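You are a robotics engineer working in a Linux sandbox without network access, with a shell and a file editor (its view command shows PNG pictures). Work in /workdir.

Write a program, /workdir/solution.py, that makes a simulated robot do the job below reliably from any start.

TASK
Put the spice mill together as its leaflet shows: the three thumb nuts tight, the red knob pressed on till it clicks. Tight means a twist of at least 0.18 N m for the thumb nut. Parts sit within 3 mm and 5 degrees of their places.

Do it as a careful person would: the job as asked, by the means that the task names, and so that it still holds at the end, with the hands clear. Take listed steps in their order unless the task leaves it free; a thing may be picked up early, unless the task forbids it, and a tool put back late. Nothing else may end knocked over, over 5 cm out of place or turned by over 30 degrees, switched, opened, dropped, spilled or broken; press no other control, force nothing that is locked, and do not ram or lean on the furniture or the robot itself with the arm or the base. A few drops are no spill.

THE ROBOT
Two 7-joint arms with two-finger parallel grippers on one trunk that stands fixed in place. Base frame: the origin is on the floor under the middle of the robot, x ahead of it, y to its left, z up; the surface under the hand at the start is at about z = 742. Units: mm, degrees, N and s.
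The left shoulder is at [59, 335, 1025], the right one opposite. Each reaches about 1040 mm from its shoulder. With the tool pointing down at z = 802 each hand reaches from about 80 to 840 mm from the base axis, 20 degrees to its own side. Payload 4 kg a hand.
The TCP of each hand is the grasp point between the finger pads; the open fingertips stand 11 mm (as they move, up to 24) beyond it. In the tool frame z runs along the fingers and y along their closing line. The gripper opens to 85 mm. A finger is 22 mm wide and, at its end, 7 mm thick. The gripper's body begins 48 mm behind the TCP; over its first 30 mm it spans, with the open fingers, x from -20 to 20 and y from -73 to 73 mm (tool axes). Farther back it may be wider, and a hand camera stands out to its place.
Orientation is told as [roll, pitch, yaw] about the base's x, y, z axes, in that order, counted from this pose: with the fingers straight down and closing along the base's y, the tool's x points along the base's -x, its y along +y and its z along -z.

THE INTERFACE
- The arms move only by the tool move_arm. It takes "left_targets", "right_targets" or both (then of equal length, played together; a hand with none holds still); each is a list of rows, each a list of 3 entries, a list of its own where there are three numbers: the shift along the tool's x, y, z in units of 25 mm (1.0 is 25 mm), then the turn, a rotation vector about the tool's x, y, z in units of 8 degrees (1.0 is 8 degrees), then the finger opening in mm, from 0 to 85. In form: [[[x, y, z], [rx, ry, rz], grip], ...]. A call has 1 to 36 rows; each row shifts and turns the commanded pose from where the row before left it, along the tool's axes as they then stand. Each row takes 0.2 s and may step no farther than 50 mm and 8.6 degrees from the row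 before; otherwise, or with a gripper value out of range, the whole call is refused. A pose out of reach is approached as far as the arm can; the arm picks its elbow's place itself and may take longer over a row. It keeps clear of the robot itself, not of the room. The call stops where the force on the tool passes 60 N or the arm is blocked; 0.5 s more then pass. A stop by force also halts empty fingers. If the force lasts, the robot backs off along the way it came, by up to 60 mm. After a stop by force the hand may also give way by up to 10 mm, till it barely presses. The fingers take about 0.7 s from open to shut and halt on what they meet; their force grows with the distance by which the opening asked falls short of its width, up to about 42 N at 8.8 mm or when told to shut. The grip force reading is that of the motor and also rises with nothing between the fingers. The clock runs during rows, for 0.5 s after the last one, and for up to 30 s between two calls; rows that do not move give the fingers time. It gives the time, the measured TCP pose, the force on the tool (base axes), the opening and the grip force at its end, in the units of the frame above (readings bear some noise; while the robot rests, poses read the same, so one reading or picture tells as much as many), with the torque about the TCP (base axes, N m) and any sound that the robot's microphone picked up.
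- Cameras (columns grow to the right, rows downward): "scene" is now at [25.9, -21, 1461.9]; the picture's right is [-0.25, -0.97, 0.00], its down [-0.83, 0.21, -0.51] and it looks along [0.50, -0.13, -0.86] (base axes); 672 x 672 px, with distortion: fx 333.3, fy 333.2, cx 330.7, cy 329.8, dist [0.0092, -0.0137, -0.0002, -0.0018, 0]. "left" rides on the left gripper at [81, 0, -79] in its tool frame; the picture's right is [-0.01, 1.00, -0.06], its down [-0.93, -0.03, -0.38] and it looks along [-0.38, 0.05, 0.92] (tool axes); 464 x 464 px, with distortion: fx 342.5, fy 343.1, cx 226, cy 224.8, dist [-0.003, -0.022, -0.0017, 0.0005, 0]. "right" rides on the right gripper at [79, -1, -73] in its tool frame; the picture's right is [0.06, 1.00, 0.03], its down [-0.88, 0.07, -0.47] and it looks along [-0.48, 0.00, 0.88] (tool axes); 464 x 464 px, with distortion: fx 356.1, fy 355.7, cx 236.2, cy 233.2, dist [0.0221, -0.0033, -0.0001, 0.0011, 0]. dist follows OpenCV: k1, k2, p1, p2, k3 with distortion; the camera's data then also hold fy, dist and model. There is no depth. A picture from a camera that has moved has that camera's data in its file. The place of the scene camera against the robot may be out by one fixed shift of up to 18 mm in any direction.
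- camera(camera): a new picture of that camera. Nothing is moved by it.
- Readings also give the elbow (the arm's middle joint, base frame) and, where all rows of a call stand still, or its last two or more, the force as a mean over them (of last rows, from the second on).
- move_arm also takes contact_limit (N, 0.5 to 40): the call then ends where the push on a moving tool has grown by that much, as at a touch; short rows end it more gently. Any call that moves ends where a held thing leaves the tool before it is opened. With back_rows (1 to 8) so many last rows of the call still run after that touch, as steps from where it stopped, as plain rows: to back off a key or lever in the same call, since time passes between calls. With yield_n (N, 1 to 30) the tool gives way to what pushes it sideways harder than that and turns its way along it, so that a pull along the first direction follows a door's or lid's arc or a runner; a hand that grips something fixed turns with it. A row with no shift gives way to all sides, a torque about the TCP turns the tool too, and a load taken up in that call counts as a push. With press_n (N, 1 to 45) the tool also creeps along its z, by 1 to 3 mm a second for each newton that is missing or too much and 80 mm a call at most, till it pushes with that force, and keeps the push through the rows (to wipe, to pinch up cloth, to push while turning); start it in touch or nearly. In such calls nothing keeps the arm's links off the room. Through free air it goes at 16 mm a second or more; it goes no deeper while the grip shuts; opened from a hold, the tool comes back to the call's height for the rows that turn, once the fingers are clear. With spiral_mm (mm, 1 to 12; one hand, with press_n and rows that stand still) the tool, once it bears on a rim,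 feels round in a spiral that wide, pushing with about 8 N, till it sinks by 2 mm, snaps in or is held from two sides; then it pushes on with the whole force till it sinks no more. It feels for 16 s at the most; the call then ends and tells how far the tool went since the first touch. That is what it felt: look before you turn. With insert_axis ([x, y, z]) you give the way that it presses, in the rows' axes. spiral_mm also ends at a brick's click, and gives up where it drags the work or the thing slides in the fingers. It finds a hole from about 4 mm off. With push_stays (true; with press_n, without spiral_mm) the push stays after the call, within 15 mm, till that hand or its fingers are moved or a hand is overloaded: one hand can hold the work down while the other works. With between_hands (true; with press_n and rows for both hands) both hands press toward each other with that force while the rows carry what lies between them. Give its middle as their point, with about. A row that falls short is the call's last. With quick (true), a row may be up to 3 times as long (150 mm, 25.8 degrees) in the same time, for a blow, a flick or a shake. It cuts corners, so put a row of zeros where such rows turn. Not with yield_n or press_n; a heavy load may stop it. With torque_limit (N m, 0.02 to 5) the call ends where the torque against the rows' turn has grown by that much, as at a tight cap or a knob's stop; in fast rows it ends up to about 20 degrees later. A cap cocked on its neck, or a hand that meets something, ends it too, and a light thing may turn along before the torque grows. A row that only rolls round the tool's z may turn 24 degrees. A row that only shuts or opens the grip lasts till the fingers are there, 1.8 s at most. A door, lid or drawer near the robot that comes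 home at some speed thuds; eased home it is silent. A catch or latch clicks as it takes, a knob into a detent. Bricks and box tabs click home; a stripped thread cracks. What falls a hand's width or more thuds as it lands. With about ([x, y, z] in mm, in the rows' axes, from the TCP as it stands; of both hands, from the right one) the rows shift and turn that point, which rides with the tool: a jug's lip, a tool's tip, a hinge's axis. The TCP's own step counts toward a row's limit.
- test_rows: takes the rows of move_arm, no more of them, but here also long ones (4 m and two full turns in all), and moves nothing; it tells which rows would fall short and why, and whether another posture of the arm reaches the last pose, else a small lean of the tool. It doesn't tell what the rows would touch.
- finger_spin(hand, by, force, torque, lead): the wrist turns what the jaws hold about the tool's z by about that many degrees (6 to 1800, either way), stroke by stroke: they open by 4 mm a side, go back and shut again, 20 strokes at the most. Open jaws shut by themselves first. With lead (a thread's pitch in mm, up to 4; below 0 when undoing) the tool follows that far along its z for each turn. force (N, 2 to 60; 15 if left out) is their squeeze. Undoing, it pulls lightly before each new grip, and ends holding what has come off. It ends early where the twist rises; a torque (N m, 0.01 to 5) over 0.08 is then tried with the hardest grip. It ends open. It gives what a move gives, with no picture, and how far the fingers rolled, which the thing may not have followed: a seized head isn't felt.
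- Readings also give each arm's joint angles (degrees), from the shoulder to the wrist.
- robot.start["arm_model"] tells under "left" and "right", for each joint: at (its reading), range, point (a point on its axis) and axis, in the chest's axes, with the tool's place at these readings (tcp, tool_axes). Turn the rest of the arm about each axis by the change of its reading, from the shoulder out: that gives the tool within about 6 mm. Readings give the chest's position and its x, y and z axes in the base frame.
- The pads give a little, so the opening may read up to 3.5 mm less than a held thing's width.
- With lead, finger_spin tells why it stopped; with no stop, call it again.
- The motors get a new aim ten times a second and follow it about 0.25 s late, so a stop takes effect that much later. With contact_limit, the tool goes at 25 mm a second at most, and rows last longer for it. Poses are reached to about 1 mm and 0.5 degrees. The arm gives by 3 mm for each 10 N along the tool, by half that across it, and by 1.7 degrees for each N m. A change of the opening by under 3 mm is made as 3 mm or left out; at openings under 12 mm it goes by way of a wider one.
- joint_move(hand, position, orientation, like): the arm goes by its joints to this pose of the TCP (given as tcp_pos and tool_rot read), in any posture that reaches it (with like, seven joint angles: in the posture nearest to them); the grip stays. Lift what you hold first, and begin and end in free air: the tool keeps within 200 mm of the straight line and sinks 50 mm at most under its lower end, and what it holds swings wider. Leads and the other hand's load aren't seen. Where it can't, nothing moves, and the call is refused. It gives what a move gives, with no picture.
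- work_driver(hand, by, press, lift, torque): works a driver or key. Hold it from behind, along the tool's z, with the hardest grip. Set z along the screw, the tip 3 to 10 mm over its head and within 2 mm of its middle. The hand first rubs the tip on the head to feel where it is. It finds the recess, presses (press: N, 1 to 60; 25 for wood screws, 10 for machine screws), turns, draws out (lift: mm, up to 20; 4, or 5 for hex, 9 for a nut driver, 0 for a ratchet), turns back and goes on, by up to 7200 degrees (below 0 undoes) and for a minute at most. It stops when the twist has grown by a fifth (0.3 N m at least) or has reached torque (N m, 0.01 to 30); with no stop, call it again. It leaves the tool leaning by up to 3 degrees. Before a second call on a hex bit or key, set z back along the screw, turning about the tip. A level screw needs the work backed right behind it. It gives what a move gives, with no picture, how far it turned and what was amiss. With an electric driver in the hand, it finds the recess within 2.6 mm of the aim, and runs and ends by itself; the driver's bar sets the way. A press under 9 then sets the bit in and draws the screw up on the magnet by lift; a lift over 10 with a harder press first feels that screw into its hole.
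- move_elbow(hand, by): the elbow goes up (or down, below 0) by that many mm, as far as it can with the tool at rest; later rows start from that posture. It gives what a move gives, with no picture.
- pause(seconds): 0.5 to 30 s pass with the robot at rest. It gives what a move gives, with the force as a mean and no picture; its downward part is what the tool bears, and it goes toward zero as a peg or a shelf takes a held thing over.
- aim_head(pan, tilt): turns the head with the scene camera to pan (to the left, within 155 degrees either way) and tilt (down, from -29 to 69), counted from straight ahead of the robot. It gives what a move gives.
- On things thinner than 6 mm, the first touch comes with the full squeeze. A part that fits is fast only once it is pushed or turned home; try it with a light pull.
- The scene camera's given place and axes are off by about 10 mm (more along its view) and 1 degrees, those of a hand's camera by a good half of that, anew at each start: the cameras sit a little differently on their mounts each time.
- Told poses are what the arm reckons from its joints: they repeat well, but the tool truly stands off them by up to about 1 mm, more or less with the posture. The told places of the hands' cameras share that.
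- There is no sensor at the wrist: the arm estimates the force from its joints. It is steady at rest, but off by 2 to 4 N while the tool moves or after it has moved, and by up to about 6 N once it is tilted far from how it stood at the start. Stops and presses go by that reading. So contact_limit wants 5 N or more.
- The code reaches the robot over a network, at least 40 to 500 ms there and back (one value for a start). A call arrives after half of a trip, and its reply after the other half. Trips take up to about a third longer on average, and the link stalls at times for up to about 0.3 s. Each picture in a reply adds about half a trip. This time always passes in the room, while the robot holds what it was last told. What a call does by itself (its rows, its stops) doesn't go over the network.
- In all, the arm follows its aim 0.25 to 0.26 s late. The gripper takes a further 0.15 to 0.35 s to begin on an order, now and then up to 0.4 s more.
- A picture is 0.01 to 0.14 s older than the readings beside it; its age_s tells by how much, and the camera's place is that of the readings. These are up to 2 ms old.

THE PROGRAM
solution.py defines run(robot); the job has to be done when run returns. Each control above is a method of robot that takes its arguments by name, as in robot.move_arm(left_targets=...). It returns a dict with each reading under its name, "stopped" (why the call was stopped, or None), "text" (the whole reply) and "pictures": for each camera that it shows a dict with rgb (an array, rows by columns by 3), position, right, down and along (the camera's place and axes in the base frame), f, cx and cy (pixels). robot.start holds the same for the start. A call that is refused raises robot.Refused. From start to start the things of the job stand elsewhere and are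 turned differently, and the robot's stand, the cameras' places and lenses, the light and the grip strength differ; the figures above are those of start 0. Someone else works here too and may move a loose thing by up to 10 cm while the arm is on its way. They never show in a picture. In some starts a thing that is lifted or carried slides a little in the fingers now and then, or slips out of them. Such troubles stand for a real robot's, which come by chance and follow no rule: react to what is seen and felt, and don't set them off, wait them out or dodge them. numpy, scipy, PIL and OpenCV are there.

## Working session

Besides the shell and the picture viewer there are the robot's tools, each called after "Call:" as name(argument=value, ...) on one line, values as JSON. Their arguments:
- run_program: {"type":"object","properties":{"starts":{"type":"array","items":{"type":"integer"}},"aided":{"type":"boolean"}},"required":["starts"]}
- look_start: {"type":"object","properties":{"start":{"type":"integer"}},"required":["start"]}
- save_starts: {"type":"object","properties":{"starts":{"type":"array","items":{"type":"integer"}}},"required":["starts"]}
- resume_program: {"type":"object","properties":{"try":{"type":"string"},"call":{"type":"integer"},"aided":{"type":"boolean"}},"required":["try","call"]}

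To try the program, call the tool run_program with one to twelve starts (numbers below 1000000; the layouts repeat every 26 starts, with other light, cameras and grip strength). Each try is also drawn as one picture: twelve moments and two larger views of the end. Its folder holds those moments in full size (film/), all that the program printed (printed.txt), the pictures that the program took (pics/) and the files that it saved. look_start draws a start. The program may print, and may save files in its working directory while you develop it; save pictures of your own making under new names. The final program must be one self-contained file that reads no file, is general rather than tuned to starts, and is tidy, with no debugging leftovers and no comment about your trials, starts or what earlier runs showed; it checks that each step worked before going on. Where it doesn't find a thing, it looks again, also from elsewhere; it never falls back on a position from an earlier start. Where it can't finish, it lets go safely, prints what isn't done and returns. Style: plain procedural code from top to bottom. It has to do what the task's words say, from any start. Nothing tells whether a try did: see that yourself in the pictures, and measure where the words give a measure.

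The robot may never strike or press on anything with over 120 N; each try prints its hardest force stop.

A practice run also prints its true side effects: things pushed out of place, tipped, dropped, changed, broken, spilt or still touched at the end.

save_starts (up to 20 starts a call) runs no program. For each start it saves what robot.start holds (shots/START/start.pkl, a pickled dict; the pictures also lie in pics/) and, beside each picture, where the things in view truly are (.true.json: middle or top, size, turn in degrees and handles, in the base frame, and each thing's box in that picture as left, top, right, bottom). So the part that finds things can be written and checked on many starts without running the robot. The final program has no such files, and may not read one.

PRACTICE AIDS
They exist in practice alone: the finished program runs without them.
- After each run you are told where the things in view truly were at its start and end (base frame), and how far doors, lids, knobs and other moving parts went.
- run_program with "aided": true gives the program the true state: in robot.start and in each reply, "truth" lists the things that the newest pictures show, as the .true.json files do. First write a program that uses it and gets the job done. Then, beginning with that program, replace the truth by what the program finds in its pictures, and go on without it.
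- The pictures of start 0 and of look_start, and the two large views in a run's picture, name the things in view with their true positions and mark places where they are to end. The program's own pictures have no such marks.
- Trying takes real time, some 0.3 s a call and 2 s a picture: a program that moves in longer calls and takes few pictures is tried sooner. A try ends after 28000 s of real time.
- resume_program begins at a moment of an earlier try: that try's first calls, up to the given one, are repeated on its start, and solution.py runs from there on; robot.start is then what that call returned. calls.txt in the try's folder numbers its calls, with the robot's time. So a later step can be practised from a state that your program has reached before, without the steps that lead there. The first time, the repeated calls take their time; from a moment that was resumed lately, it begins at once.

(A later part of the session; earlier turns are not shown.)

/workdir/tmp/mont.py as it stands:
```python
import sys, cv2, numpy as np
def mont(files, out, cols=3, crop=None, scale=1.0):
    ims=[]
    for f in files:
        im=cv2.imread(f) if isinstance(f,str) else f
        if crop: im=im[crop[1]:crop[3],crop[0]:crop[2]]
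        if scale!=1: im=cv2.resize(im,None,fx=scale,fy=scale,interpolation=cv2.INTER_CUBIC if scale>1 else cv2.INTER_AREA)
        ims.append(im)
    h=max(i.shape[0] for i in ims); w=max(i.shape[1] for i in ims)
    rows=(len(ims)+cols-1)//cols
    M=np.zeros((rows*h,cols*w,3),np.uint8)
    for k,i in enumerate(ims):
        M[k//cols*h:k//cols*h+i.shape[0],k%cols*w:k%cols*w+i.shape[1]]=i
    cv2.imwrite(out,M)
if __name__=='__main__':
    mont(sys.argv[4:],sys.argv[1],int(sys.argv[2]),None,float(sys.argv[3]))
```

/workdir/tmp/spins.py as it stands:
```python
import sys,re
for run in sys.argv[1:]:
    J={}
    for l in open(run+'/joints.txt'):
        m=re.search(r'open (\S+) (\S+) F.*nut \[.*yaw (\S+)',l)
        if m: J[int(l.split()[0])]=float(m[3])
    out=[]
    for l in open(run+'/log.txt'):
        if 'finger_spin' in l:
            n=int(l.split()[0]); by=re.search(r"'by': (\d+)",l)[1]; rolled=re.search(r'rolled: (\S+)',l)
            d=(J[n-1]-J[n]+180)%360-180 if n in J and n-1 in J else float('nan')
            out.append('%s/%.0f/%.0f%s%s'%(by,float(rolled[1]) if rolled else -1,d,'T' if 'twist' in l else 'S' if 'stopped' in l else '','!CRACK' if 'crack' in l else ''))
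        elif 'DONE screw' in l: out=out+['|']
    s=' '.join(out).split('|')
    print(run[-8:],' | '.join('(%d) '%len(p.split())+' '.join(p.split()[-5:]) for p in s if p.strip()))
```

Call:
run_program(starts=[27,28,29,31,33,34,36,37], aided=true)

```text
start 27: the program ran to its end; ended at 1747 s after 699 calls; force stops 0; side effects: none; picture: runs/029_start27/film.png
truly, at the start (base frame, mm): spice mill body middle [720.0, 88.0, 810.0], turned 2.0 degrees; mill drawer middle [587.0, 338.0, 754.0], turned 105.0 degrees; grinding ring middle [613.0, -322.0, 747.0], turned -21.0 degrees; grinding cone middle [450.0, 28.0, 753.0], turned -68.0 degrees; brass hopper middle [713.0, -89.0, 764.0], turned -4.0 degrees; spindle sleeve middle [672.0, 194.0, 757.0], turned -34.0 degrees; hopper cover middle [628.0, 245.0, 747.0], turned 134.0 degrees; crank middle [532.0, -149.0, 749.0], turned -140.0 degrees; thumb nut middle [657.0, -260.0, 745.0], turned 12.0 degrees; thumb nut middle [764.0, -157.0, 745.0], turned 30.0 degrees; thumb nut middle [537.0, 55.0, 745.0], turned -77.0 degrees; crank knob middle [767.0, 209.0, 750.0], turned 14.0 degrees; red napkin middle [706.0, 473.0, 763.0], its own corners [[744.0, 570.0, 740.0], [681.0, 501.0, 739.0], [704.0, 360.0, 739.0], [756.0, 519.0, 739.0]], 17% lying open
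truly, at the end (base frame, mm): spice mill body middle [587.0, 93.0, 810.0], turned 4.0 degrees; mill drawer middle [588.0, 90.0, 762.0], turned 4.0 degrees; brass hopper middle [588.0, 102.0, 821.0], turned 4.0 degrees; hopper cover middle [587.0, 102.0, 850.0], turned 78.0 degrees; crank middle [623.0, 105.0, 870.0], turned 4.0 degrees; thumb nut middle [587.0, 102.0, 876.0], turned -117.0 degrees; thumb nut middle [649.0, 106.0, 807.0], turned 156.0 degrees; thumb nut middle [525.0, 98.0, 807.0], turned 30.0 degrees; crank knob middle [660.0, 107.0, 883.0], turned 140.0 degrees; red napkin middle [706.0, 473.0, 763.0], its own corners [[744.0, 570.0, 740.0], [681.0, 501.0, 739.0], [704.0, 360.0, 739.0], [756.0, 519.0, 739.0]], 17% lying open; spice mill leaflet middle [960.0, -22.0, 872.0], turned -83.0 degrees
Setback: the nut is no longer where it was
The mill is put together: the three nuts are tight and the knob has clicked.

start 28: the program ran to its end; ended at 1528 s after 608 calls; force stops 0; side effects: none; picture: runs/029_start28/film.png
truly, at the start (base frame, mm): spice mill body middle [485.0, 118.0, 813.0], turned -4.0 degrees; mill drawer middle [616.0, 307.0, 749.0], turned 81.0 degrees; grinding ring middle [753.0, -245.0, 740.0], turned 74.0 degrees; grinding cone middle [653.0, 95.0, 747.0], turned -151.0 degrees; brass hopper middle [567.0, -223.0, 760.0], turned -172.0 degrees; spindle sleeve middle [825.0, 59.0, 752.0], turned 70.0 degrees; hopper cover middle [706.0, -36.0, 741.0], turned -29.0 degrees; crank middle [732.0, 197.0, 742.0], turned -44.0 degrees; thumb nut middle [607.0, -59.0, 738.0], turned 50.0 degrees; thumb nut middle [640.0, -93.0, 738.0], turned 49.0 degrees; thumb nut middle [516.0, -84.0,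 738.0], turned -39.0 degrees; crank knob middle [714.0, 322.0, 743.0], turned -143.0 degrees; red napkin middle [710.0, 493.0, 755.0], its own corners [[755.0, 587.0, 732.0], [687.0, 522.0, 731.0], [700.0, 380.0, 731.0], [763.0, 535.0, 731.0]], 17% lying open
truly, at the end (base frame, mm): spice mill body middle [485.0, 118.0, 813.0], turned -4.0 degrees; mill drawer middle [484.0, 115.0, 757.0], turned -4.0 degrees; brass hopper middle [485.0, 129.0, 826.0], turned 176.0 degrees; hopper cover middle [485.0, 129.0, 859.0], turned 27.0 degrees; crank middle [527.0, 126.0, 883.0], turned -5.0 degrees; thumb nut middle [556.0, 124.0, 809.0], turned -102.0 degrees; thumb nut middle [485.0, 129.0, 889.0], turned -75.0 degrees; thumb nut middle [414.0, 134.0, 809.0], turned -93.0 degrees; crank knob middle [570.0, 122.0, 897.0], turned -155.0 degrees; red napkin middle [710.0, 493.0, 755.0], its own corners [[755.0, 587.0, 732.0], [687.0, 522.0, 731.0], [700.0, 380.0, 731.0], [763.0, 535.0, 731.0]], 17% lying open; spice mill leaflet middle [955.0, 22.0, 857.0], turned -87.0 degrees
Setback: the nut is no longer where it was
The mill is put together: the three nuts are tight and the knob has clicked.

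start 29: the program ran to its end; ended at 1628 s after 651 calls; force stops 0; side effects: none; picture: runs/029_start29/film.png
truly, at the start (base frame, mm): spice mill body middle [518.0, 89.0, 816.0], turned 4.0 degrees; mill drawer middle [504.0, 333.0, 754.0], turned 71.0 degrees; grinding ring middle [546.0, -121.0, 745.0], turned 72.0 degrees; grinding cone middle [551.0, 201.0, 751.0], turned -172.0 degrees; brass hopper middle [733.0, -67.0, 764.0], turned 54.0 degrees; spindle sleeve middle [772.0, 78.0, 757.0], turned -73.0 degrees; hopper cover middle [754.0, 170.0, 746.0], turned 97.0 degrees; crank middle [605.0, -58.0, 747.0], turned 121.0 degrees; thumb nut middle [781.0, -246.0, 743.0], turned 105.0 degrees; thumb nut middle [631.0, -202.0, 743.0], turned 64.0 degrees; thumb nut middle [601.0, 354.0, 743.0], turned -172.0 degrees; crank knob middle [769.0, 276.0, 749.0], turned 40.0 degrees; red napkin middle [660.0, 528.0, 761.0], its own corners [[696.0, 625.0, 738.0], [634.0, 555.0, 737.0], [659.0, 414.0, 737.0], [709.0, 574.0, 737.0]], 17% lying open
truly, at the end (base frame, mm): spice mill body middle [518.0, 89.0, 816.0], turned 4.0 degrees; mill drawer middle [517.0, 86.0, 762.0], turned 4.0 degrees; brass hopper middle [516.0, 99.0, 828.0], turned 3.0 degrees; hopper cover middle [517.0, 100.0, 861.0], turned 49.0 degrees; crank middle [557.0, 102.0, 883.0], turned 3.0 degrees; thumb nut middle [517.0, 99.0, 890.0], turned -53.0 degrees; thumb nut middle [586.0, 104.0, 812.0], turned -119.0 degrees; thumb nut middle [448.0, 95.0, 812.0], turned -108.0 degrees; crank knob middle [599.0, 103.0, 898.0], turned 77.0 degrees; red napkin middle [660.0, 528.0, 761.0], its own corners [[696.0, 625.0, 738.0], [634.0, 555.0, 737.0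], [659.0, 414.0, 737.0], [709.0, 574.0, 737.0]], 17% lying open; spice mill leaflet middle [931.0, 117.0, 859.0], turned -82.0 degrees
The mill is put together: the three nuts are tight and the knob has clicked.

start 31: the program ran to its end; ended at 2034 s after 690 calls; force stops 0; side effects: none; picture: runs/029_start31/film.png
truly, at the start (base frame, mm): spice mill body middle [687.0, -89.0, 827.0], turned 81.0 degrees; mill drawer middle [606.0, 121.0, 765.0], turned -95.0 degrees; grinding ring middle [516.0, -91.0, 757.0], turned -91.0 degrees; grinding cone middle [797.0, -158.0, 763.0], turned 119.0 degrees; brass hopper middle [383.0, -212.0, 776.0], turned -135.0 degrees; spindle sleeve middle [832.0, 38.0, 768.0], turned 19.0 degrees; hopper cover middle [720.0, 76.0, 758.0], turned -136.0 degrees; crank middle [747.0, -365.0, 759.0], turned 100.0 degrees; thumb nut middle [642.0, -244.0, 755.0], turned -39.0 degrees; thumb nut middle [575.0, 273.0, 755.0], turned 118.0 degrees; thumb nut middle [559.0, -282.0, 755.0], turned 179.0 degrees; crank knob middle [677.0, 207.0, 760.0], turned -154.0 degrees
truly, at the end (base frame, mm): spice mill body middle [551.0, -115.0, 827.0], turned 69.0 degrees; brass hopper middle [541.0, -112.0, 839.0], turned -111.0 degrees; hopper cover middle [542.0, -112.0, 871.0], turned -173.0 degrees; crank middle [556.0, -74.0, 894.0], turned 68.0 degrees; thumb nut middle [566.0, -47.0, 824.0], turned 125.0 degrees; thumb nut middle [542.0, -111.0, 900.0], turned 27.0 degrees; thumb nut middle [517.0, -175.0, 824.0], turned -16.0 degrees; crank knob middle [572.0, -36.0, 908.0], turned -38.0 degrees; red napkin middle [773.0, 358.0, 773.0], its own corners [[824.0, 448.0, 749.0], [752.0, 389.0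, 748.0], [754.0, 246.0, 748.0], [829.0, 396.0, 748.0]], 17% lying open; spice mill leaflet middle [972.0, -134.0, 870.0], turned -95.0 degrees
The mill is put together: the three nuts are tight and the knob has clicked.

start 33: the program ran to its end; ended at 1481 s after 600 calls; force stops 0; side effects: none; picture: runs/029_start33/film.png
truly, at the start (base frame, mm): spice mill body middle [705.0, 24.0, 806.0], turned 165.0 degrees; mill drawer middle [493.0, -44.0, 748.0], turned -69.0 degrees; grinding ring middle [620.0, -288.0, 740.0], turned -105.0 degrees; grinding cone middle [680.0, -146.0, 746.0], turned -172.0 degrees; brass hopper middle [790.0, -285.0, 758.0], turned -117.0 degrees; spindle sleeve middle [770.0, 111.0, 751.0], turned -23.0 degrees; hopper cover middle [726.0, 193.0, 740.0], turned -81.0 degrees; crank middle [501.0, -222.0, 742.0], turned -68.0 degrees; thumb nut middle [628.0, -226.0, 738.0], turned -100.0 degrees; thumb nut middle [626.0, -89.0, 738.0], turned -63.0 degrees; thumb nut middle [545.0, 177.0, 738.0], turned -145.0 degrees; crank knob middle [501.0, 63.0, 743.0], turned 81.0 degrees
truly, at the end (base frame, mm): spice mill body middle [595.0, 66.0, 806.0], turned 167.0 degrees; mill drawer middle [596.0, 69.0, 756.0], turned 167.0 degrees; brass hopper middle [593.0, 56.0, 818.0], turned -13.0 degrees; hopper cover middle [594.0, 57.0, 849.0], turned -32.0 degrees; crank middle [556.0, 65.0, 870.0], turned 167.0 degrees; thumb nut middle [593.0, 57.0, 876.0], turned 40.0 degrees; thumb nut middle [529.0, 71.0, 803.0], turned 166.0 degrees; thumb nut middle [657.0, 42.0, 803.0], turned -69.0 degrees; crank knob middle [517.0, 74.0, 884.0], turned 108.0 degrees; red napkin middle [720.0, 403.0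, 756.0], its own corners [[766.0, 496.0, 733.0], [697.0, 432.0, 732.0], [708.0, 290.0, 732.0], [774.0, 444.0, 732.0]], 17% lying open; spice mill leaflet middle [956.0, -30.0, 862.0], turned -89.0 degrees
The mill is put together: the three nuts are tight and the knob has clicked.

start 34: the program ran to its end; ended at 1535 s after 637 calls; force stops 0; side effects: none; picture: runs/029_start34/film.png
truly, at the start (base frame, mm): spice mill body middle [688.0, -131.0, 830.0], turned -96.0 degrees; mill drawer middle [462.0, 1.0, 766.0], turned 107.0 degrees; grinding ring middle [819.0, 184.0, 758.0], turned -97.0 degrees; grinding cone middle [509.0, 172.0, 764.0], turned 30.0 degrees; brass hopper middle [767.0, -358.0, 778.0], turned -87.0 degrees; spindle sleeve middle [655.0, 159.0, 770.0], turned 92.0 degrees; hopper cover middle [537.0, -118.0, 758.0], turned 81.0 degrees; crank middle [610.0, -285.0, 760.0], turned -10.0 degrees; thumb nut middle [452.0, -115.0, 756.0], turned 158.0 degrees; thumb nut middle [612.0, -329.0, 756.0], turned -95.0 degrees; thumb nut middle [671.0, -509.0, 756.0], turned 133.0 degrees; crank knob middle [666.0, 69.0, 761.0], turned 122.0 degrees
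truly, at the end (base frame, mm): spice mill body middle [650.0, -148.0, 830.0], turned -98.0 degrees; mill drawer middle [647.0, -148.0, 775.0], turned -98.0 degrees; brass hopper middle [661.0, -149.0, 844.0], turned -98.0 degrees; hopper cover middle [661.0, -150.0, 877.0], turned 147.0 degrees; crank middle [655.0, -190.0, 901.0], turned -99.0 degrees; thumb nut middle [671.0, -78.0, 827.0], turned 67.0 degrees; thumb nut middle [650.0, -220.0, 827.0], turned -95.0 degrees; thumb nut middle [661.0, -149.0, 907.0], turned 42.0 degrees; crank knob middle [648.0, -233.0, 915.0], turned -8.0 degrees; red napkin middle [733.0, 340.0, 773.0], its own corners [[780.0, 432.0, 750.0], [710.0, 370.0, 749.0], [719.0, 227.0, 749.0], [787.0, 380.0, 749.0]], 17% lying open; spice mill leaflet middle [942.0, -136.0, 889.0], turned -95.0 degrees
The mill is put together: the three nuts are tight and the knob has clicked.

start 36: the program ran to its end; ended at 2583 s after 944 calls; force stops 0; side effects: none; picture: runs/029_start36/film.png
truly, at the start (base frame, mm): spice mill body middle [674.0, -140.0, 817.0], turned 81.0 degrees; mill drawer middle [546.0, 20.0, 758.0], turned -93.0 degrees; grinding ring middle [629.0, 103.0, 750.0], turned -93.0 degrees; grinding cone middle [715.0, 42.0, 756.0], turned -153.0 degrees; brass hopper middle [650.0, -428.0, 769.0], turned 14.0 degrees; spindle sleeve middle [749.0, 142.0, 761.0], turned -11.0 degrees; hopper cover middle [542.0, -177.0, 751.0], turned -73.0 degrees; crank middle [506.0, -406.0, 752.0], turned 83.0 degrees; thumb nut middle [631.0, -269.0, 748.0], turned -44.0 degrees; thumb nut middle [467.0, -301.0, 748.0], turned -52.0 degrees; thumb nut middle [581.0, -253.0, 748.0], turned -46.0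 degrees; crank knob middle [454.0, -110.0, 753.0], turned 73.0 degrees
truly, at the end (base frame, mm): spice mill body middle [556.0, -125.0, 817.0], turned 75.0 degrees; brass hopper middle [547.0, -122.0, 829.0], turned 75.0 degrees; hopper cover middle [547.0, -123.0, 860.0], turned 167.0 degrees; crank middle [557.0, -86.0, 881.0], turned 74.0 degrees; thumb nut middle [563.0, -59.0, 814.0], turned -68.0 degrees; thumb nut middle [530.0, -186.0, 814.0], turned -149.0 degrees; thumb nut middle [547.0, -123.0, 887.0], turned 15.0 degrees; crank knob middle [567.0, -48.0, 895.0], turned -121.0 degrees; red napkin middle [662.0, 349.0, 766.0], its own corners [[710.0, 440.0, 743.0], [639.0, 378.0, 742.0], [646.0, 236.0, 742.0], [716.0, 388.0, 742.0]], 17% lying open; spice mill leaflet middle [887.0, -99.0, 880.0], turned -90.0 degrees
Setback: the right hand did not get where it should: stopped in row 5 (right hand): the held thing left the tool; the commanded pose is now the measured one
Setback: the right hand did not get where it should: stopped in row 9 (right hand): the held thing left the tool; the commanded pose is now the measured one
Setback: the right hand did not get where it should: out of reach
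The mill is put together: the three nuts are tight and the knob has clicked.

start 37: the program ran to its end; ended at 1724 s after 634 calls; force stops 0; side effects: none; picture: runs/029_start37/film.png
truly, at the start (base frame, mm): spice mill body middle [583.0, -21.0, 817.0], turned 176.0 degrees; mill drawer middle [422.0, 75.0, 755.0], turned -34.0 degrees; grinding ring middle [632.0, 294.0, 747.0], turned 141.0 degrees; grinding cone middle [632.0, 107.0, 753.0], turned 176.0 degrees; brass hopper middle [678.0, -278.0, 766.0], turned 96.0 degrees; spindle sleeve middle [690.0, 174.0, 758.0], turned -116.0 degrees; hopper cover middle [721.0, 120.0, 748.0], turned -152.0 degrees; crank middle [450.0, -208.0, 749.0], turned 176.0 degrees; thumb nut middle [740.0, 38.0, 745.0], turned 144.0 degrees; thumb nut middle [761.0, -117.0, 745.0], turned 59.0 degrees; thumb nut middle [506.0, -149.0, 745.0], turned 115.0 degrees; crank knob middle [579.0, 222.0, 750.0], turned 29.0 degrees; red napkin middle [726.0, 398.0, 762.0], its own corners [[780.0, 487.0, 739.0], [706.0, 429.0, 738.0], [705.0, 286.0, 738.0], [783.0, 435.0, 738.0]], 17% lying open
truly, at the end (base frame, mm): spice mill body middle [583.0, -21.0, 817.0], turned 176.0 degrees; brass hopper middle [583.0, -30.0, 830.0], turned 175.0 degrees; hopper cover middle [582.0, -31.0, 861.0], turned 174.0 degrees; crank middle [543.0, -28.0, 884.0], turned 175.0 degrees; thumb nut middle [514.0, -26.0, 814.0], turned -50.0 degrees; thumb nut middle [583.0, -31.0, 890.0], turned -102.0 degrees; thumb nut middle [651.0, -36.0, 814.0], turned 146.0 degrees; crank knob middle [501.0, -24.0, 898.0], turned -21.0 degrees; red napkin middle [726.0, 398.0, 762.0], its own corners [[780.0, 487.0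, 739.0], [706.0, 429.0, 738.0], [705.0, 286.0, 738.0], [783.0, 435.0, 738.0]], 17% lying open; spice mill leaflet middle [921.0, -108.0, 863.0], turned -94.0 degrees
The mill is put together: the three nuts are tight and the knob has clicked.
```

```bash
cd /workdir && python3 tmp/chk.py runs/029_* && python3 tmp/spins.py runs/029_* ; wc -l src/*.py; ls runs/029_start36 | head -50
```

```text
029_start27 s0.92 11 dra 0.9 rin 0.7 con 0.9 sle 0.8 hop 1.8 cov 0.8 cra 0.7 nut 0.4 nut 1.2 nut 0.8 kno 1.6
029_start28 s1.06 11 dra 0.9 rin 0.8 con 0.9 sle 0.8 hop 0.8 cov 0.8 cra 0.8 nut 1.0 nut 1.2 nut 0.8 kno 1.4
029_start29 s1.03 11 dra 1.3 rin 0.8 con 0.6 sle 0.8 hop 1.4 cov 0.8 cra 1.1 nut 1.0 nut 1.0 nut 0.5 kno 0.9
029_start31 s1.02 11 dra 0.7 rin 1.0 con 1.0 sle 0.9 hop 0.9 cov 0.9 cra 0.5 nut 0.4 nut 0.3 nut 0.7 kno 0.8
029_start33 s0.97 11 dra 0.8 rin 0.6 con 1.4 sle 1.4 hop 0.7 cov 1.5 cra 0.7 nut 0.7 nut 0.3 nut 0.6 kno 2.3 ![-0.1  2.   1.1] t0.0
029_start34 s1.07 11 dra 0.6 rin 1.1 con 0.9 sle 1.3 hop 1.2 cov 0.9 cra 1.6 nut 0.8 nut 0.7 nut 0.9 kno 1.6
029_start36 s0.98 11 dra 0.3 rin 0.8 con 0.9 sle 0.8 hop 0.7 cov 0.9 cra 1.0 nut 0.5 nut 0.5 nut 0.7 kno 2.0
029_start37 s1.03 11 dra 1.0 rin 1.5 con 0.6 sle 0.9 hop 1.5 cov 0.6 cra 1.2 nut 0.1 nut 0.5 nut 0.8 kno 0.7
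_start27 (6) 40/40/1 40/2/0T 70/70/0 40/11/0T 40/11/1T | (8) 70/70/1 40/40/1 40/40/0 70/70/1 40/1/0T | (11) 116/116/1 40/2/0T 40/2/0T 116/116/0 40/2/1T
_start28 (3) 70/17/5T 40/2/0T 40/2/1T | (6) 40/40/0 40/40/0 70/2/0T 40/2/0T 40/12/0T | (7) 40/11/0T 116/64/1T 40/40/0 40/2/0T 116/11/1T
_start29 (4) 70/11/2T 40/40/1 40/1/0T 70/12/0T | (5) 70/70/2 40/2/0T 40/2/0T 70/70/1 40/1/0T | (11) 40/40/0 40/2/0T 116/116/1 40/1/0T 40/2/0T
_start31 (6) 40/27/1T 40/40/0 70/70/1 40/40/0 40/28/1T | (6) 40/2/0T 40/40/0 70/70/1 40/2/0T 40/11/0T | (19) 116/116/1 40/40/0 40/40/1 116/116/0 40/2/0T
_start33 (3) 70/11/6T 40/2/0T 40/1/0T | (3) 70/17/6T 40/1/1T 40/2/2T | (6) 40/1/0T 40/2/0T 116/21/1T 40/2/0T 40/1/0T
_start34 (3) 70/2/7T 40/1/0T 40/0/0T | (3) 70/2/2T 40/0/6T 40/1/1T | (6) 40/1/1T 40/0/1T 116/2/0T 40/1/0T 40/0/0T
_start36 (8) 70/70/nan 40/17/nanT 40/40/nan 70/70/nan 40/17/nanT | (11) 70/70/nan 40/21/nanT 40/40/nan 70/70/nan 40/2/nanT | (10) 116/116/1 40/2/0T 40/2/0T 116/116/1 40/2/0T
_start37 (5) 70/70/2 40/2/1T 40/2/0T 70/70/0 40/2/0T | (9) 40/40/0 40/40/1 70/70/0 40/40/1 40/21/0T | (10) 116/116/0 40/1/0T 40/2/0T 116/116/1 40/11/0T
   99 src/a_head.py
  143 src/b_shapes.py
  137 src/c_motion.py
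  173 src/d_vision.py
  203 src/e_search.py
   45 src/f_calibrate.py
  251 src/g_room.py
  313 src/h_handling.py
  397 src/i_steps.py
   73 src/j_run.py
 1834 total
calls.txt
cp_01.pkl
cp_02.pkl
cp_03.pkl
cp_04.pkl
cp_05.pkl
cp_06.pkl
cp_07.pkl
cp_08.pkl
cp_09.pkl
cp_10.pkl
cp_11.pkl
cp_12.pkl
cp_13.pkl
cp_14.pkl
cp_15.pkl
cp_16.pkl
cp_17.pkl
cp_18.pkl
f001_look_at_drawer.jpg
f002_look_at_drawer.jpg
f003_look_at_drawer.jpg
f004_look_at_drawer.jpg
f005_measure_hold_drawer.jpg
f006_measure_hold_drawer.jpg
f007_measure_hold_drawer.jpg
f008_measure_hold_drawer.jpg
f009_look_at_cover.jpg
f010_look_at_cover.jpg
f011_look_at_cover.jpg
f012_look_at_cover.jpg
f013_measure_hold_cover.jpg
f014_measure_hold_cover.jpg
f015_measure_hold_cover.jpg
f016_measure_hold_cover.jpg
f017_look_at_body.jpg
f018_look_at_body.jpg
f019_look_at_body.jpg
f020_look_at_body.jpg
f021_slide_body_body.jpg
f022_look_at_drawer.jpg
f023_look_at_drawer.jpg
f024_look_at_drawer.jpg
f025_look_at_drawer.jpg
f026_measure_hold_drawer.jpg
f027_measure_hold_drawer.jpg
f028_measure_hold_drawer.jpg
f029_measure_hold_drawer.jpg
f030_measure_body.jpg
f031_measure_body.jpg
```

```bash
cd /workdir && ls runs/029_*/leaflet.png; python3 tmp/mont.py tmp/m.png 4 0.8 runs/029_*/leaflet.png
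```

```text
runs/029_start27/leaflet.png
runs/029_start28/leaflet.png
runs/029_start29/leaflet.png
runs/029_start31/leaflet.png
runs/029_start33/leaflet.png
runs/029_start34/leaflet.png
runs/029_start36/leaflet.png
runs/029_start37/leaflet.png
```

View /workdir/tmp/m.png

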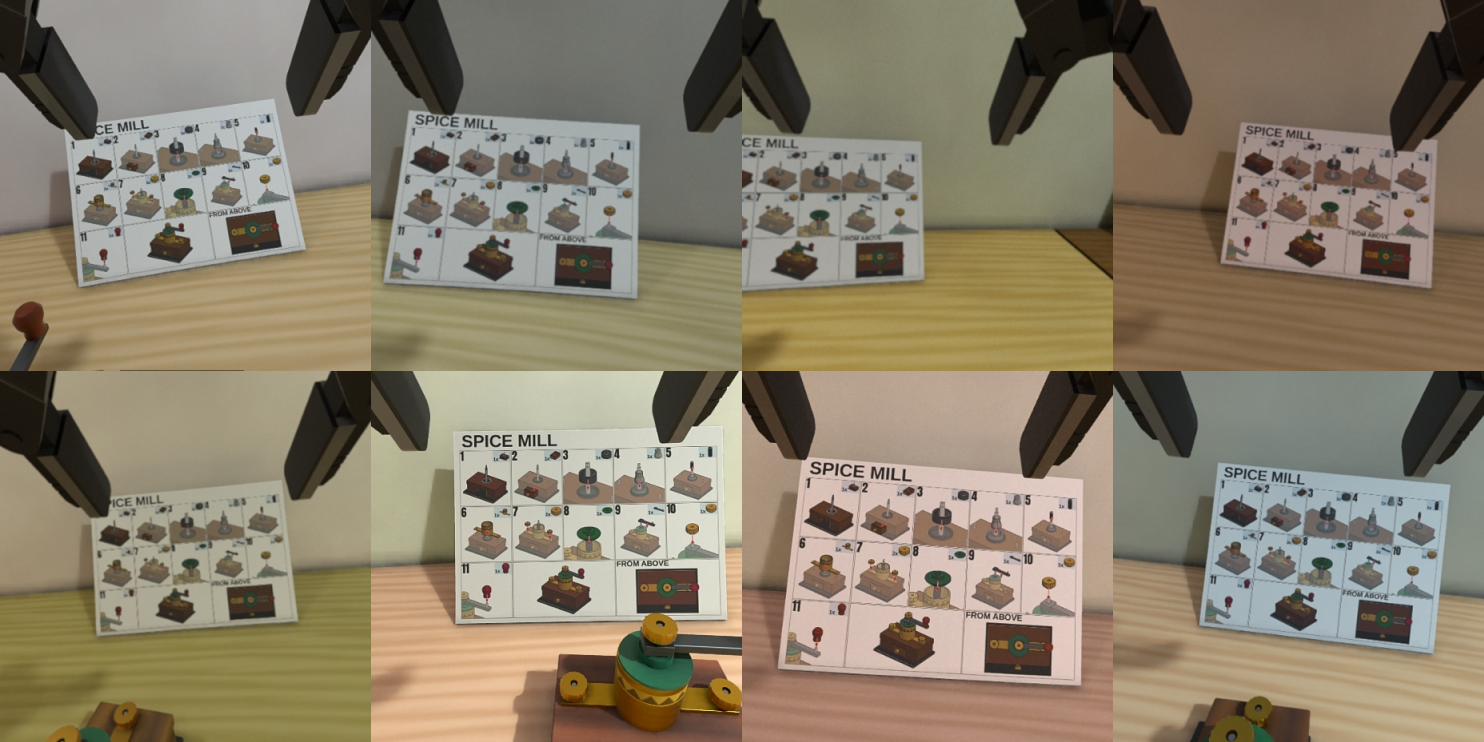

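```bash
cd /workdir && cat src/a_head.py src/b_shapes.py src/c_motion.py
```

```text
"""Assemble the spice mill in the leaflet's order.

Things are found by fitting edge models of them to the hand cameras' pictures. Lengths are in mm,
angles in degrees, and a pose is a 4 x 4 matrix in the base frame.
"""
import functools
import itertools
from types import SimpleNamespace

import cv2
import numpy as np
from scipy.fft import fft2, ifft2
from scipy.spatial.transform import Rotation

HANDS = ('left', 'right')
SIDE = {'left': 1, 'right': -1}
UP = np.array([0.0, 0.0, 1.0])

now = SimpleNamespace()


class GiveUp(Exception):
    """The job cannot be carried on."""


class Setback(Exception):
    """A step went wrong and may be tried again."""


# ---------------------------------------------------------------- poses

def wrap(angle):
    return (angle + 180.0) % 360.0 - 180.0


def norm(v):
    return np.linalg.norm(v, axis=-1)


def unit(v):
    return v / (norm(v)[..., None] + 1e-9)


def bearing(v):
    return np.degrees(np.arctan2(v[1], v[0]))


def angle_between(a, b):
    return float(np.degrees(np.arccos(np.clip(unit(a) @ unit(b), -1, 1))))


def turn(vector):
    return Rotation.from_rotvec(np.radians(vector)).as_matrix()


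def turn_vector(R):
    return np.degrees(Rotation.from_matrix(R).as_rotvec())


def pose(p=(0, 0, 0), R=np.eye(3)):
    T = np.eye(4)
    T[:3, :3], T[:3, 3] = R, p
    return T


def inverse(T):
    return pose(-T[:3, 3] @ T[:3, :3], T[:3, :3].T)


def apply(T, points):
    return np.asarray(points, float) @ T[:3, :3].T + T[:3, 3]


def shifted(T, by):
    return pose(T[:3, 3] + by, T[:3, :3])


def turned_about(T, point, vector):
    R = turn(vector)
    return pose(point + R @ (T[:3, 3] - point), R @ T[:3, :3])


def between(A, B, share):
    swing = turn_vector(B[:3, :3] @ A[:3, :3].T)
    return pose(A[:3, 3] + share * (B[:3, 3] - A[:3, 3]), turn(share * swing) @ A[:3, :3])


def apart(A, B):
    return norm(A[:3, 3] - B[:3, 3]), norm(turn_vector(A[:3, :3].T @ B[:3, :3]))


def hand_axes(heading, lean=0.0, roll=0.0):
    """Fingers down, the camera on the side `heading`; `lean` swings the fingers toward that side."""
    return Rotation.from_euler('xyz', [roll, lean, heading + 180], degrees=True).as_matrix() * [-1, 1, -1]


def swing_onto(a, b):
    """The shortest turn that takes direction a to direction b."""
    return unit(np.cross(a, b)) * angle_between(a, b)


# ---------------------------------------------------------------- shapes
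# A shape is a set of solids with points along their edges; a point is a row of place and direction.

def box(x0, x1, y0, y1, z0, z1):
    hull = np.array(list(itertools.product((x0, x1), (y0, y1), (z0, z1))), float)
    return SimpleNamespace(low=hull.min(0), high=hull.max(0), hull=hull, frame=np.eye(4), profile=None)


def lathed(profile, rims, bore=0.0, frame=np.eye(4)):
    """A round solid from (radius, height) pairs; `rims` lists those that are sharp edges."""
    profile = np.array(profile, float)
    r = profile[:, 0].max()
    return SimpleNamespace(low=np.array([-r, -r, profile[0, 1]]), high=np.array([r, r, profile[-1, 1]]),
                           hull=np.vstack([circle(*ring, frame)[:, :3] for ring in profile]),
                           frame=frame, profile=profile, rims=rims, bore=bore)


def line(a, b, gap=2.0):
    a, b = np.array(a, float), np.array(b, float)
    count = int(np.clip(norm(b - a) / gap, 2, 24))
    return np.hstack([np.linspace(a, b, count + 2)[1:-1], np.tile(unit(b - a), (count, 1))])


def circle(r, z, frame=np.eye(4)):
    t = np.linspace(0, 2 * np.pi, int(np.clip(np.pi * r, 16, 60)), endpoint=False)
    points = apply(frame, np.c_[r * np.cos(t), r * np.sin(t), z + 0 * t])
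    return np.hstack([points, np.c_[-np.sin(t), np.cos(t), 0 * t] @ frame[:3, :3].T])


def rectangle(x0, x1, y0, y1, z):
    corners = [(x0, y0, z), (x1, y0, z), (x1, y1, z), (x0, y1, z)]
    return np.vstack([line(corners[i - 1], corners[i]) for i in range(4)])


def shape(solids, marks=()):
    edges, flanks, bends = list(marks), [], []
    for s in solids:
        if s.profile is None:
            (x0, y0, z0), (x1, y1, z1) = s.low, s.high
            edges += [rectangle(x0, x1, y0, y1, z) for z in (z0, z1)]
            edges += [line((x, y, z0), (x, y, z1)) for x in (x0, x1) for y in (y0, y1)]
            continue
        edges += [circle(*s.profile[i], s.frame) for i in s.rims]
        edges += [circle(s.bore, z, s.frame) for z in (s.low[2], s.high[2]) if s.bore]
        for a, b in zip(s.profile, s.profile[1:]):
            flanks += [[*apply(s.frame, (0, 0, z)), *s.frame[:3, 2], r, dr / dz]
                       for r, z, _, dr, dz, _ in line([*a, 0], [*b, 0]) if dz > 0.3]
        for i in set(range(1, len(s.profile) - 1)) - set(s.rims):
            ring, axis = circle(*s.profile[i], s.frame), s.frame[:3, 2]
            faces = [dz * np.cross(ring[:, 3:], axis) - dr * axis for dr, dz in np.diff(s.profile[i - 1:i + 2], axis=0)]
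            bends += list(np.hstack([ring, *faces]))
    hull = np.vstack([s.hull for s in solids])
    middle = (hull.min(0) + hull.max(0)) / 2
    return SimpleNamespace(solids=solids, edges=np.vstack(edges), flanks=np.reshape(flanks, (-1, 8)),
                           bends=np.reshape(bends, (-1, 12)), hull=hull, middle=middle, radius=norm(hull - middle).max())


def peg(x, r, z0, z1):
    return lathed([(r, z0), (r, z1)], [1], frame=pose((x, 0, 0)))


# The mill at its usual size. The body's origin is under the spindle and its drawer opens toward -y.
LEDGE, DECK, SPINDLE_TOP, STUD_X, STUD_TOP, PIN_X, PIN_TOP = 7.3, 61.1, 153.5, 67.0, 78.5, 80.3, 21.5
DRAWER_PULL = lathed([(7.7, 7), (7.7, 15.6)], [0, 1], frame=pose((0, -40.7, 17.5), turn((90, 0, 0))))
SHAPES = {
    'body': shape([box(-90, 90, -75, 55, 0, LEDGE), box(-82.6, -30.6, -47.5, 47.5, LEDGE, 44),
                   box(30.6, 82.6, -47.5, 47.5, LEDGE, 44), box(-30.6, 30.6, 36, 47.5, LEDGE, 44),
                   box(-84.7, 84.7, -49.7, 49.7, 44, DECK), lathed([(24.9, DECK), (24.9, 67.1)], [0, 1], 21.2),
                   peg(0, 5, DECK, 131.3), box(-3.3, 3.3, -3.3, 3.3, 131.3, 140.7), peg(0, 2.9, 140.7, SPINDLE_TOP),
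                   peg(STUD_X, 2.9, DECK, STUD_TOP), peg(-STUD_X, 2.9, DECK, STUD_TOP)]),
    'drawer': shape([box(-28.6, 28.6, -40.7, 40.7, 0, 33.4)] + [DRAWER_PULL] * 4,  # only its pull tells its front
                    [rectangle(-25.6, 25.6, -37.7, 37.7, 33.4)]),
    'ring': shape([lathed([(19.9, 0), (19.9, 17.8)], [0, 1], 15.9)]),
    'cone': shape([lathed([(13.3, 0), (13.3, 5), (9.8, 18.6), (9.8, 29.8)], [0, 3], 5.4)]),
    'sleeve': shape([lathed([(7.9, 0), (7.9, 39.4)], [0, 1], 5.65)]),
    'hopper': shape([lathed([(29.3, 0), (29.3, 54.8)], [0, 1], 26.2),
                     box(28, 77.7, -10.8, 10.8, 0, 4.7), box(-77.7, -28, -10.8, 10.8, 0, 4.7)],
                    [circle(3.7, 4.7, pose((x, 0, 0))) for x in (-STUD_X, STUD_X)]),
    'cover': shape([lathed([(25, 0), (25, 5), (29.5, 5), (29.5, 8), (14, 9), (14, 18.4)], [2, 3, 4, 5], 8.4)]),
    'crank': shape([box(-10.8, 10.8, -10.8, 10.8, 0, 9.4), box(10.8, 89.5, -6.6, 6.6, 0, 7.3),
                    peg(PIN_X, 2.8, 7.3, PIN_TOP)], [rectangle(-4.07, 4.07, -4.07, 4.07, 9.4)]),
    'nut': shape([lathed([(8, 0), (8, 4.5), (12.6, 4.5), (12.6, 12.9), (12, 13.7)], [2, 4], 3.15)]),
    'knob': shape([lathed([(9.4, 0), (8.6, 9.1), (12, 17.4), (12.9, 25.3), (10.4, 29.6), (8.8, 32.5)], [0, 5])],
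                  [circle(3.6, 0)]),
}


def fingertip(opening):
    """How far the fingertips stand beyond the TCP."""
    return np.sqrt(56.8 ** 2 - (opening / 2 - 5.4) ** 2) - 32.04


def finger_solids(opening):
    y, z = opening / 2, fingertip(opening)
    return [solid for s in (1, -1) for solid in (
        box(-11, 11, s * y, s * (y + 7.5), z - 38, z),
        box(-8, 8, s * y, s * (y + 15), z - 45, z - 6),
        box(-19.5, 19.5, s * (y + 0.5), s * (y + 14), z - 62, z - 38),
        box(-14, 14, s * (y + 0.5), s * (y + 32), z - 62, z - 43))]


def finger_shape(opening):
    """The edges of the pads that a hand camera sees against the table."""
    y, z = opening / 2, fingertip(opening)
    edges = [edge for s in (1, -1) for edge in (
        line((-11, s * y, z - 36), (-11, s * y, z - 6), 3), line((-6, s * y, z), (6, s * y, z)),
        line((9.3, s * y, z - 1.2), (9.3, s * (y + 7), z - 1.2), 1))]
    return SimpleNamespace(solids=[], edges=np.vstack(edges), flanks=np.zeros((0, 8)), bends=np.zeros((0, 12)))


def outline(form, eye):
    """The edge points of a shape together with those where its round flanks turn away from the eye."""
    centre, axis, r, slope = np.split(form.flanks, [3, 6, 7], axis=1)
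    height = ((eye - centre) * axis).sum(1, keepdims=True)
    toward = eye - centre - height * axis
    cos = (r + slope * height) / (norm(toward)[:, None] + 1e-9)
    facing = ((eye - form.bends[:, None, :3]) * form.bends[:, 6:].reshape(-1, 2, 3)).sum(2)
    points = [form.edges, form.bends[facing.prod(1) < 0, :6]]
    for side in (1, -1):
        out = cos * unit(toward) + side * np.sqrt(np.maximum(0, 1 - cos ** 2)) * np.cross(axis, unit(toward))
        points.append(np.hstack([centre + r * out, axis + slope * out])[abs(cos[:, 0]) < 0.9])
    return np.vstack(points)


def hidden(points, eye, solids, skin):
    """Which points lie behind the solids, these being taken as thinner by `skin`."""
    behind = np.zeros(len(points), bool)
    for s in solids:
        start, ray = (points - s.frame[:3, 3]) @ s.frame[:3, :3], (eye - points) @ s.frame[:3, :3] + 1e-9
        a, b = (s.low + skin - start) / ray, (s.high - skin - start) / ray
        enter, leave = np.maximum(np.minimum(a, b).max(1), 0), np.minimum(np.maximum(a, b).min(1), 1)
        hit = enter < leave
        if s.profile is not None and hit.any():
            start, ray, enter, leave = start[hit], ray[hit], enter[hit], leave[hit]
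            shares = np.r_[0.01, 0.03, np.linspace(0.07, 0.99, 14)]
            inside = start[:, None] + ray[:, None] * (enter[:, None] + np.outer(leave - enter, shares))[..., None]
            r = np.hypot(inside[..., 0], inside[..., 1])
            wall = np.interp(inside[..., 2], s.profile[:, 1], s.profile[:, 0])
            hit[hit] = ((r < wall - skin) & (r >= (s.bore and s.bore + skin))).any(1)
        behind |= hit
    return behind


# ---------------------------------------------------------------- the arms

UPPER_ARM, FOREARM, WRIST_TO_TCP = 420.7, 314.4, 309.5
FULL_STRETCH = 718.0


def shoulder(hand):
    return np.array([59.0, 335.0 * SIDE[hand], 1025.0])


def stretch(hand, T):
    """From the shoulder to the wrist."""
    return T[:3, 3] - WRIST_TO_TCP * T[:3, 2] - shoulder(hand)


def posture(hand, T):
    """The joint angles at which the arm takes this pose with its elbow up."""
    span = stretch(hand, T)
    length, way = norm(span), unit(span)
    along = min((UPPER_ARM ** 2 - FOREARM ** 2 + length ** 2) / (2 * length), UPPER_ARM)
    upper_arm = along * way + np.sqrt(UPPER_ARM ** 2 - along ** 2) * unit(UP - way[2] * way)
    forearm, ahead = unit(span - upper_arm), unit(span * [1, 1, 0])
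    across, fingers = np.array([-ahead[1], ahead[0], 0]), T[:3, 2]
    under = forearm[2] * ahead - (forearm @ ahead) * UP
    return np.array([-SIDE[hand] * bearing(span), bearing((upper_arm[2], upper_arm @ ahead)), 0,
                     angle_between(upper_arm, forearm), SIDE[hand] * bearing((fingers @ under, fingers @ across)),
                     angle_between(forearm, fingers), -SIDE[hand] * bearing(forearm @ T[:3, :3])])


def strain(hand, T):
    """Zero for an easy pose, more toward the joints' limits, infinite beyond them."""
    length, (_, upper_arm, _, _, _, bend, twist) = norm(stretch(hand, T)), posture(hand, T)
    if not (280 < length < FULL_STRETCH and 16 < bend < 110 and abs(twist) < 163):
        return np.inf
    return (max(0, length - 640) / 60 + max(0, 340 - length) / 60 + max(0, 12 - upper_arm) / 6
            + max(0, 35 - bend) / 15 + max(0, bend - 95) / 15 + max(0, abs(twist) - 110) / 50)


def within_reach(hand, T):
    """The pose, leant about its TCP if the arm is too short for it."""
    for _ in range(50):
        if norm(stretch(hand, T)) < FULL_STRETCH - 2:
            break
        T = turned_about(T, T[:3, 3], unit(np.cross(T[:3, 2], T[:3, 3] - shoulder(hand))))
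    return T


def reading(hand, name):
    return np.array(now.reply[f'{hand}_{name}'], float)


def tool(hand):
    roll, pitch, yaw = reading(hand, 'tool_rot')
    return pose(reading(hand, 'tcp_pos'), hand_axes(yaw - 180, pitch, roll))


def play(hand, path, rest=0, **options):
    """Send the tool through the poses of `path`; a number in it is a new opening. Returns why it was stopped."""
    path = [*path, *[None] * rest]
    for first in range(0, len(path), 36):
        rows, aim = [], now.aim[hand]
        for entry in path[first:first + 36]:
            step = np.eye(4)
            if np.ndim(entry):
                step, aim = inverse(aim) @ entry, entry
            elif entry is not None:
                now.grip[hand] = float(np.clip(entry, 0, 85))
            rows.append([(step[:3, 3] / 25).tolist(), (turn_vector(step[:3, :3]) / 8).tolist(), now.grip[hand]])
        now.reply = now.robot.move_arm(**{hand + '_targets': rows}, **options)
        gap, twist = apart(aim, tool(hand))
        followed = gap < 6 and twist < 2.5 and not now.reply['stopped'] and 'press_n' not in options
        now.aim[hand] = between(aim, tool(hand), 0.5 if followed else 1.0)
        if now.reply['stopped'] or ((gap > 15 or twist > 6) and 'press_n' not in options):
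            return now.reply['stopped'] or 'out of reach'
    return None


def elbow_drift(hand):
    """The elbow drifts aside as the hand moves, which would in time run a joint into its stop."""
    return abs(reading(hand, 'joint angles')[2])


def raise_elbow(hand):
    highest = shoulder(hand)[2] + UPPER_ARM * np.cos(np.radians(posture(hand, tool(hand))[1]))
    sag = highest - reading(hand, 'elbow')[2]
    if 25 < elbow_drift(hand) < 90 and sag > 8:
        now.reply = now.robot.move_elbow(hand=hand, by=float(min(sag + 10, 200)))


def unwind(hand, T):
    """Go to this pose by the joints, ending with the elbow up."""
    angles = Rotation.from_matrix(T[:3, :3] * [-1, 1, -1]).as_euler('xyz', degrees=True)
    now.reply = now.robot.joint_move(hand=hand, position=T[:3, 3].tolist(), orientation=angles.tolist(),
                                     like=posture(hand, T).tolist())
    now.aim[hand] = tool(hand)


def line_path(A, B, step):
    gap, twist = apart(A, B)
    count = int(max(1, np.ceil(gap / step), np.ceil(twist / 8)))
    return [between(A, B, (i + 1) / count) for i in range(count)]


def straight(hand, T, step=20.0, **options):
    return play(hand, line_path(now.aim[hand], T, step), **options)


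def set_grip(hand, opening):
    play(hand, [opening])


def settle(hand, T, point=(0, 0, 0), tolerance=0.35):
    """Correct the pose till `point` (tool frame) lies sideways within the tolerance of where T puts it."""
    for attempt in range(8):
        miss = apply(T, point) - apply(tool(hand), point)
        if norm(miss[:2]) < tolerance * (1 + attempt / 8) and abs(miss[2]) < 0.9 and apart(T, tool(hand))[1] < 0.6:
            return
        straight(hand, T, 5)


def swing_path(hand, A, B, step):
    """From A to B, twisting the wrist the way round that stays inside its range."""
    tilts = [swing_onto(-UP, T[:3, 2]) for T in (A, B)]
    start, end = [bearing(turn(-tilt) @ T[:3, 0]) for tilt, T in zip(tilts, (A, B))]

    def at(share, spin):
        R = turn(tilts[0] + share * (tilts[1] - tilts[0])) @ hand_axes(start + share * spin)
        return within_reach(hand, pose(A[:3, 3] + share * (B[:3, 3] - A[:3, 3]), R))

    spin = wrap(end - start)
    twists = [reading(hand, 'joint angles')[6]] + [posture(hand, at(share, spin))[6] for share in np.linspace(0, 1, 12)]
    spin += SIDE[hand] * 360 * np.round(np.unwrap(twists, period=360)[-1] / 360)
    count = int(max(1, np.ceil(apart(A, B)[0] / step), np.ceil(np.hypot(spin, norm(tilts[1] - tilts[0])) / 7.5)))
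    marks = [A] + [at((i + 1) / count, spin) for i in range(count)]
    return [T for a, b in zip(marks, marks[1:]) for T in line_path(a, b, 45)]
```

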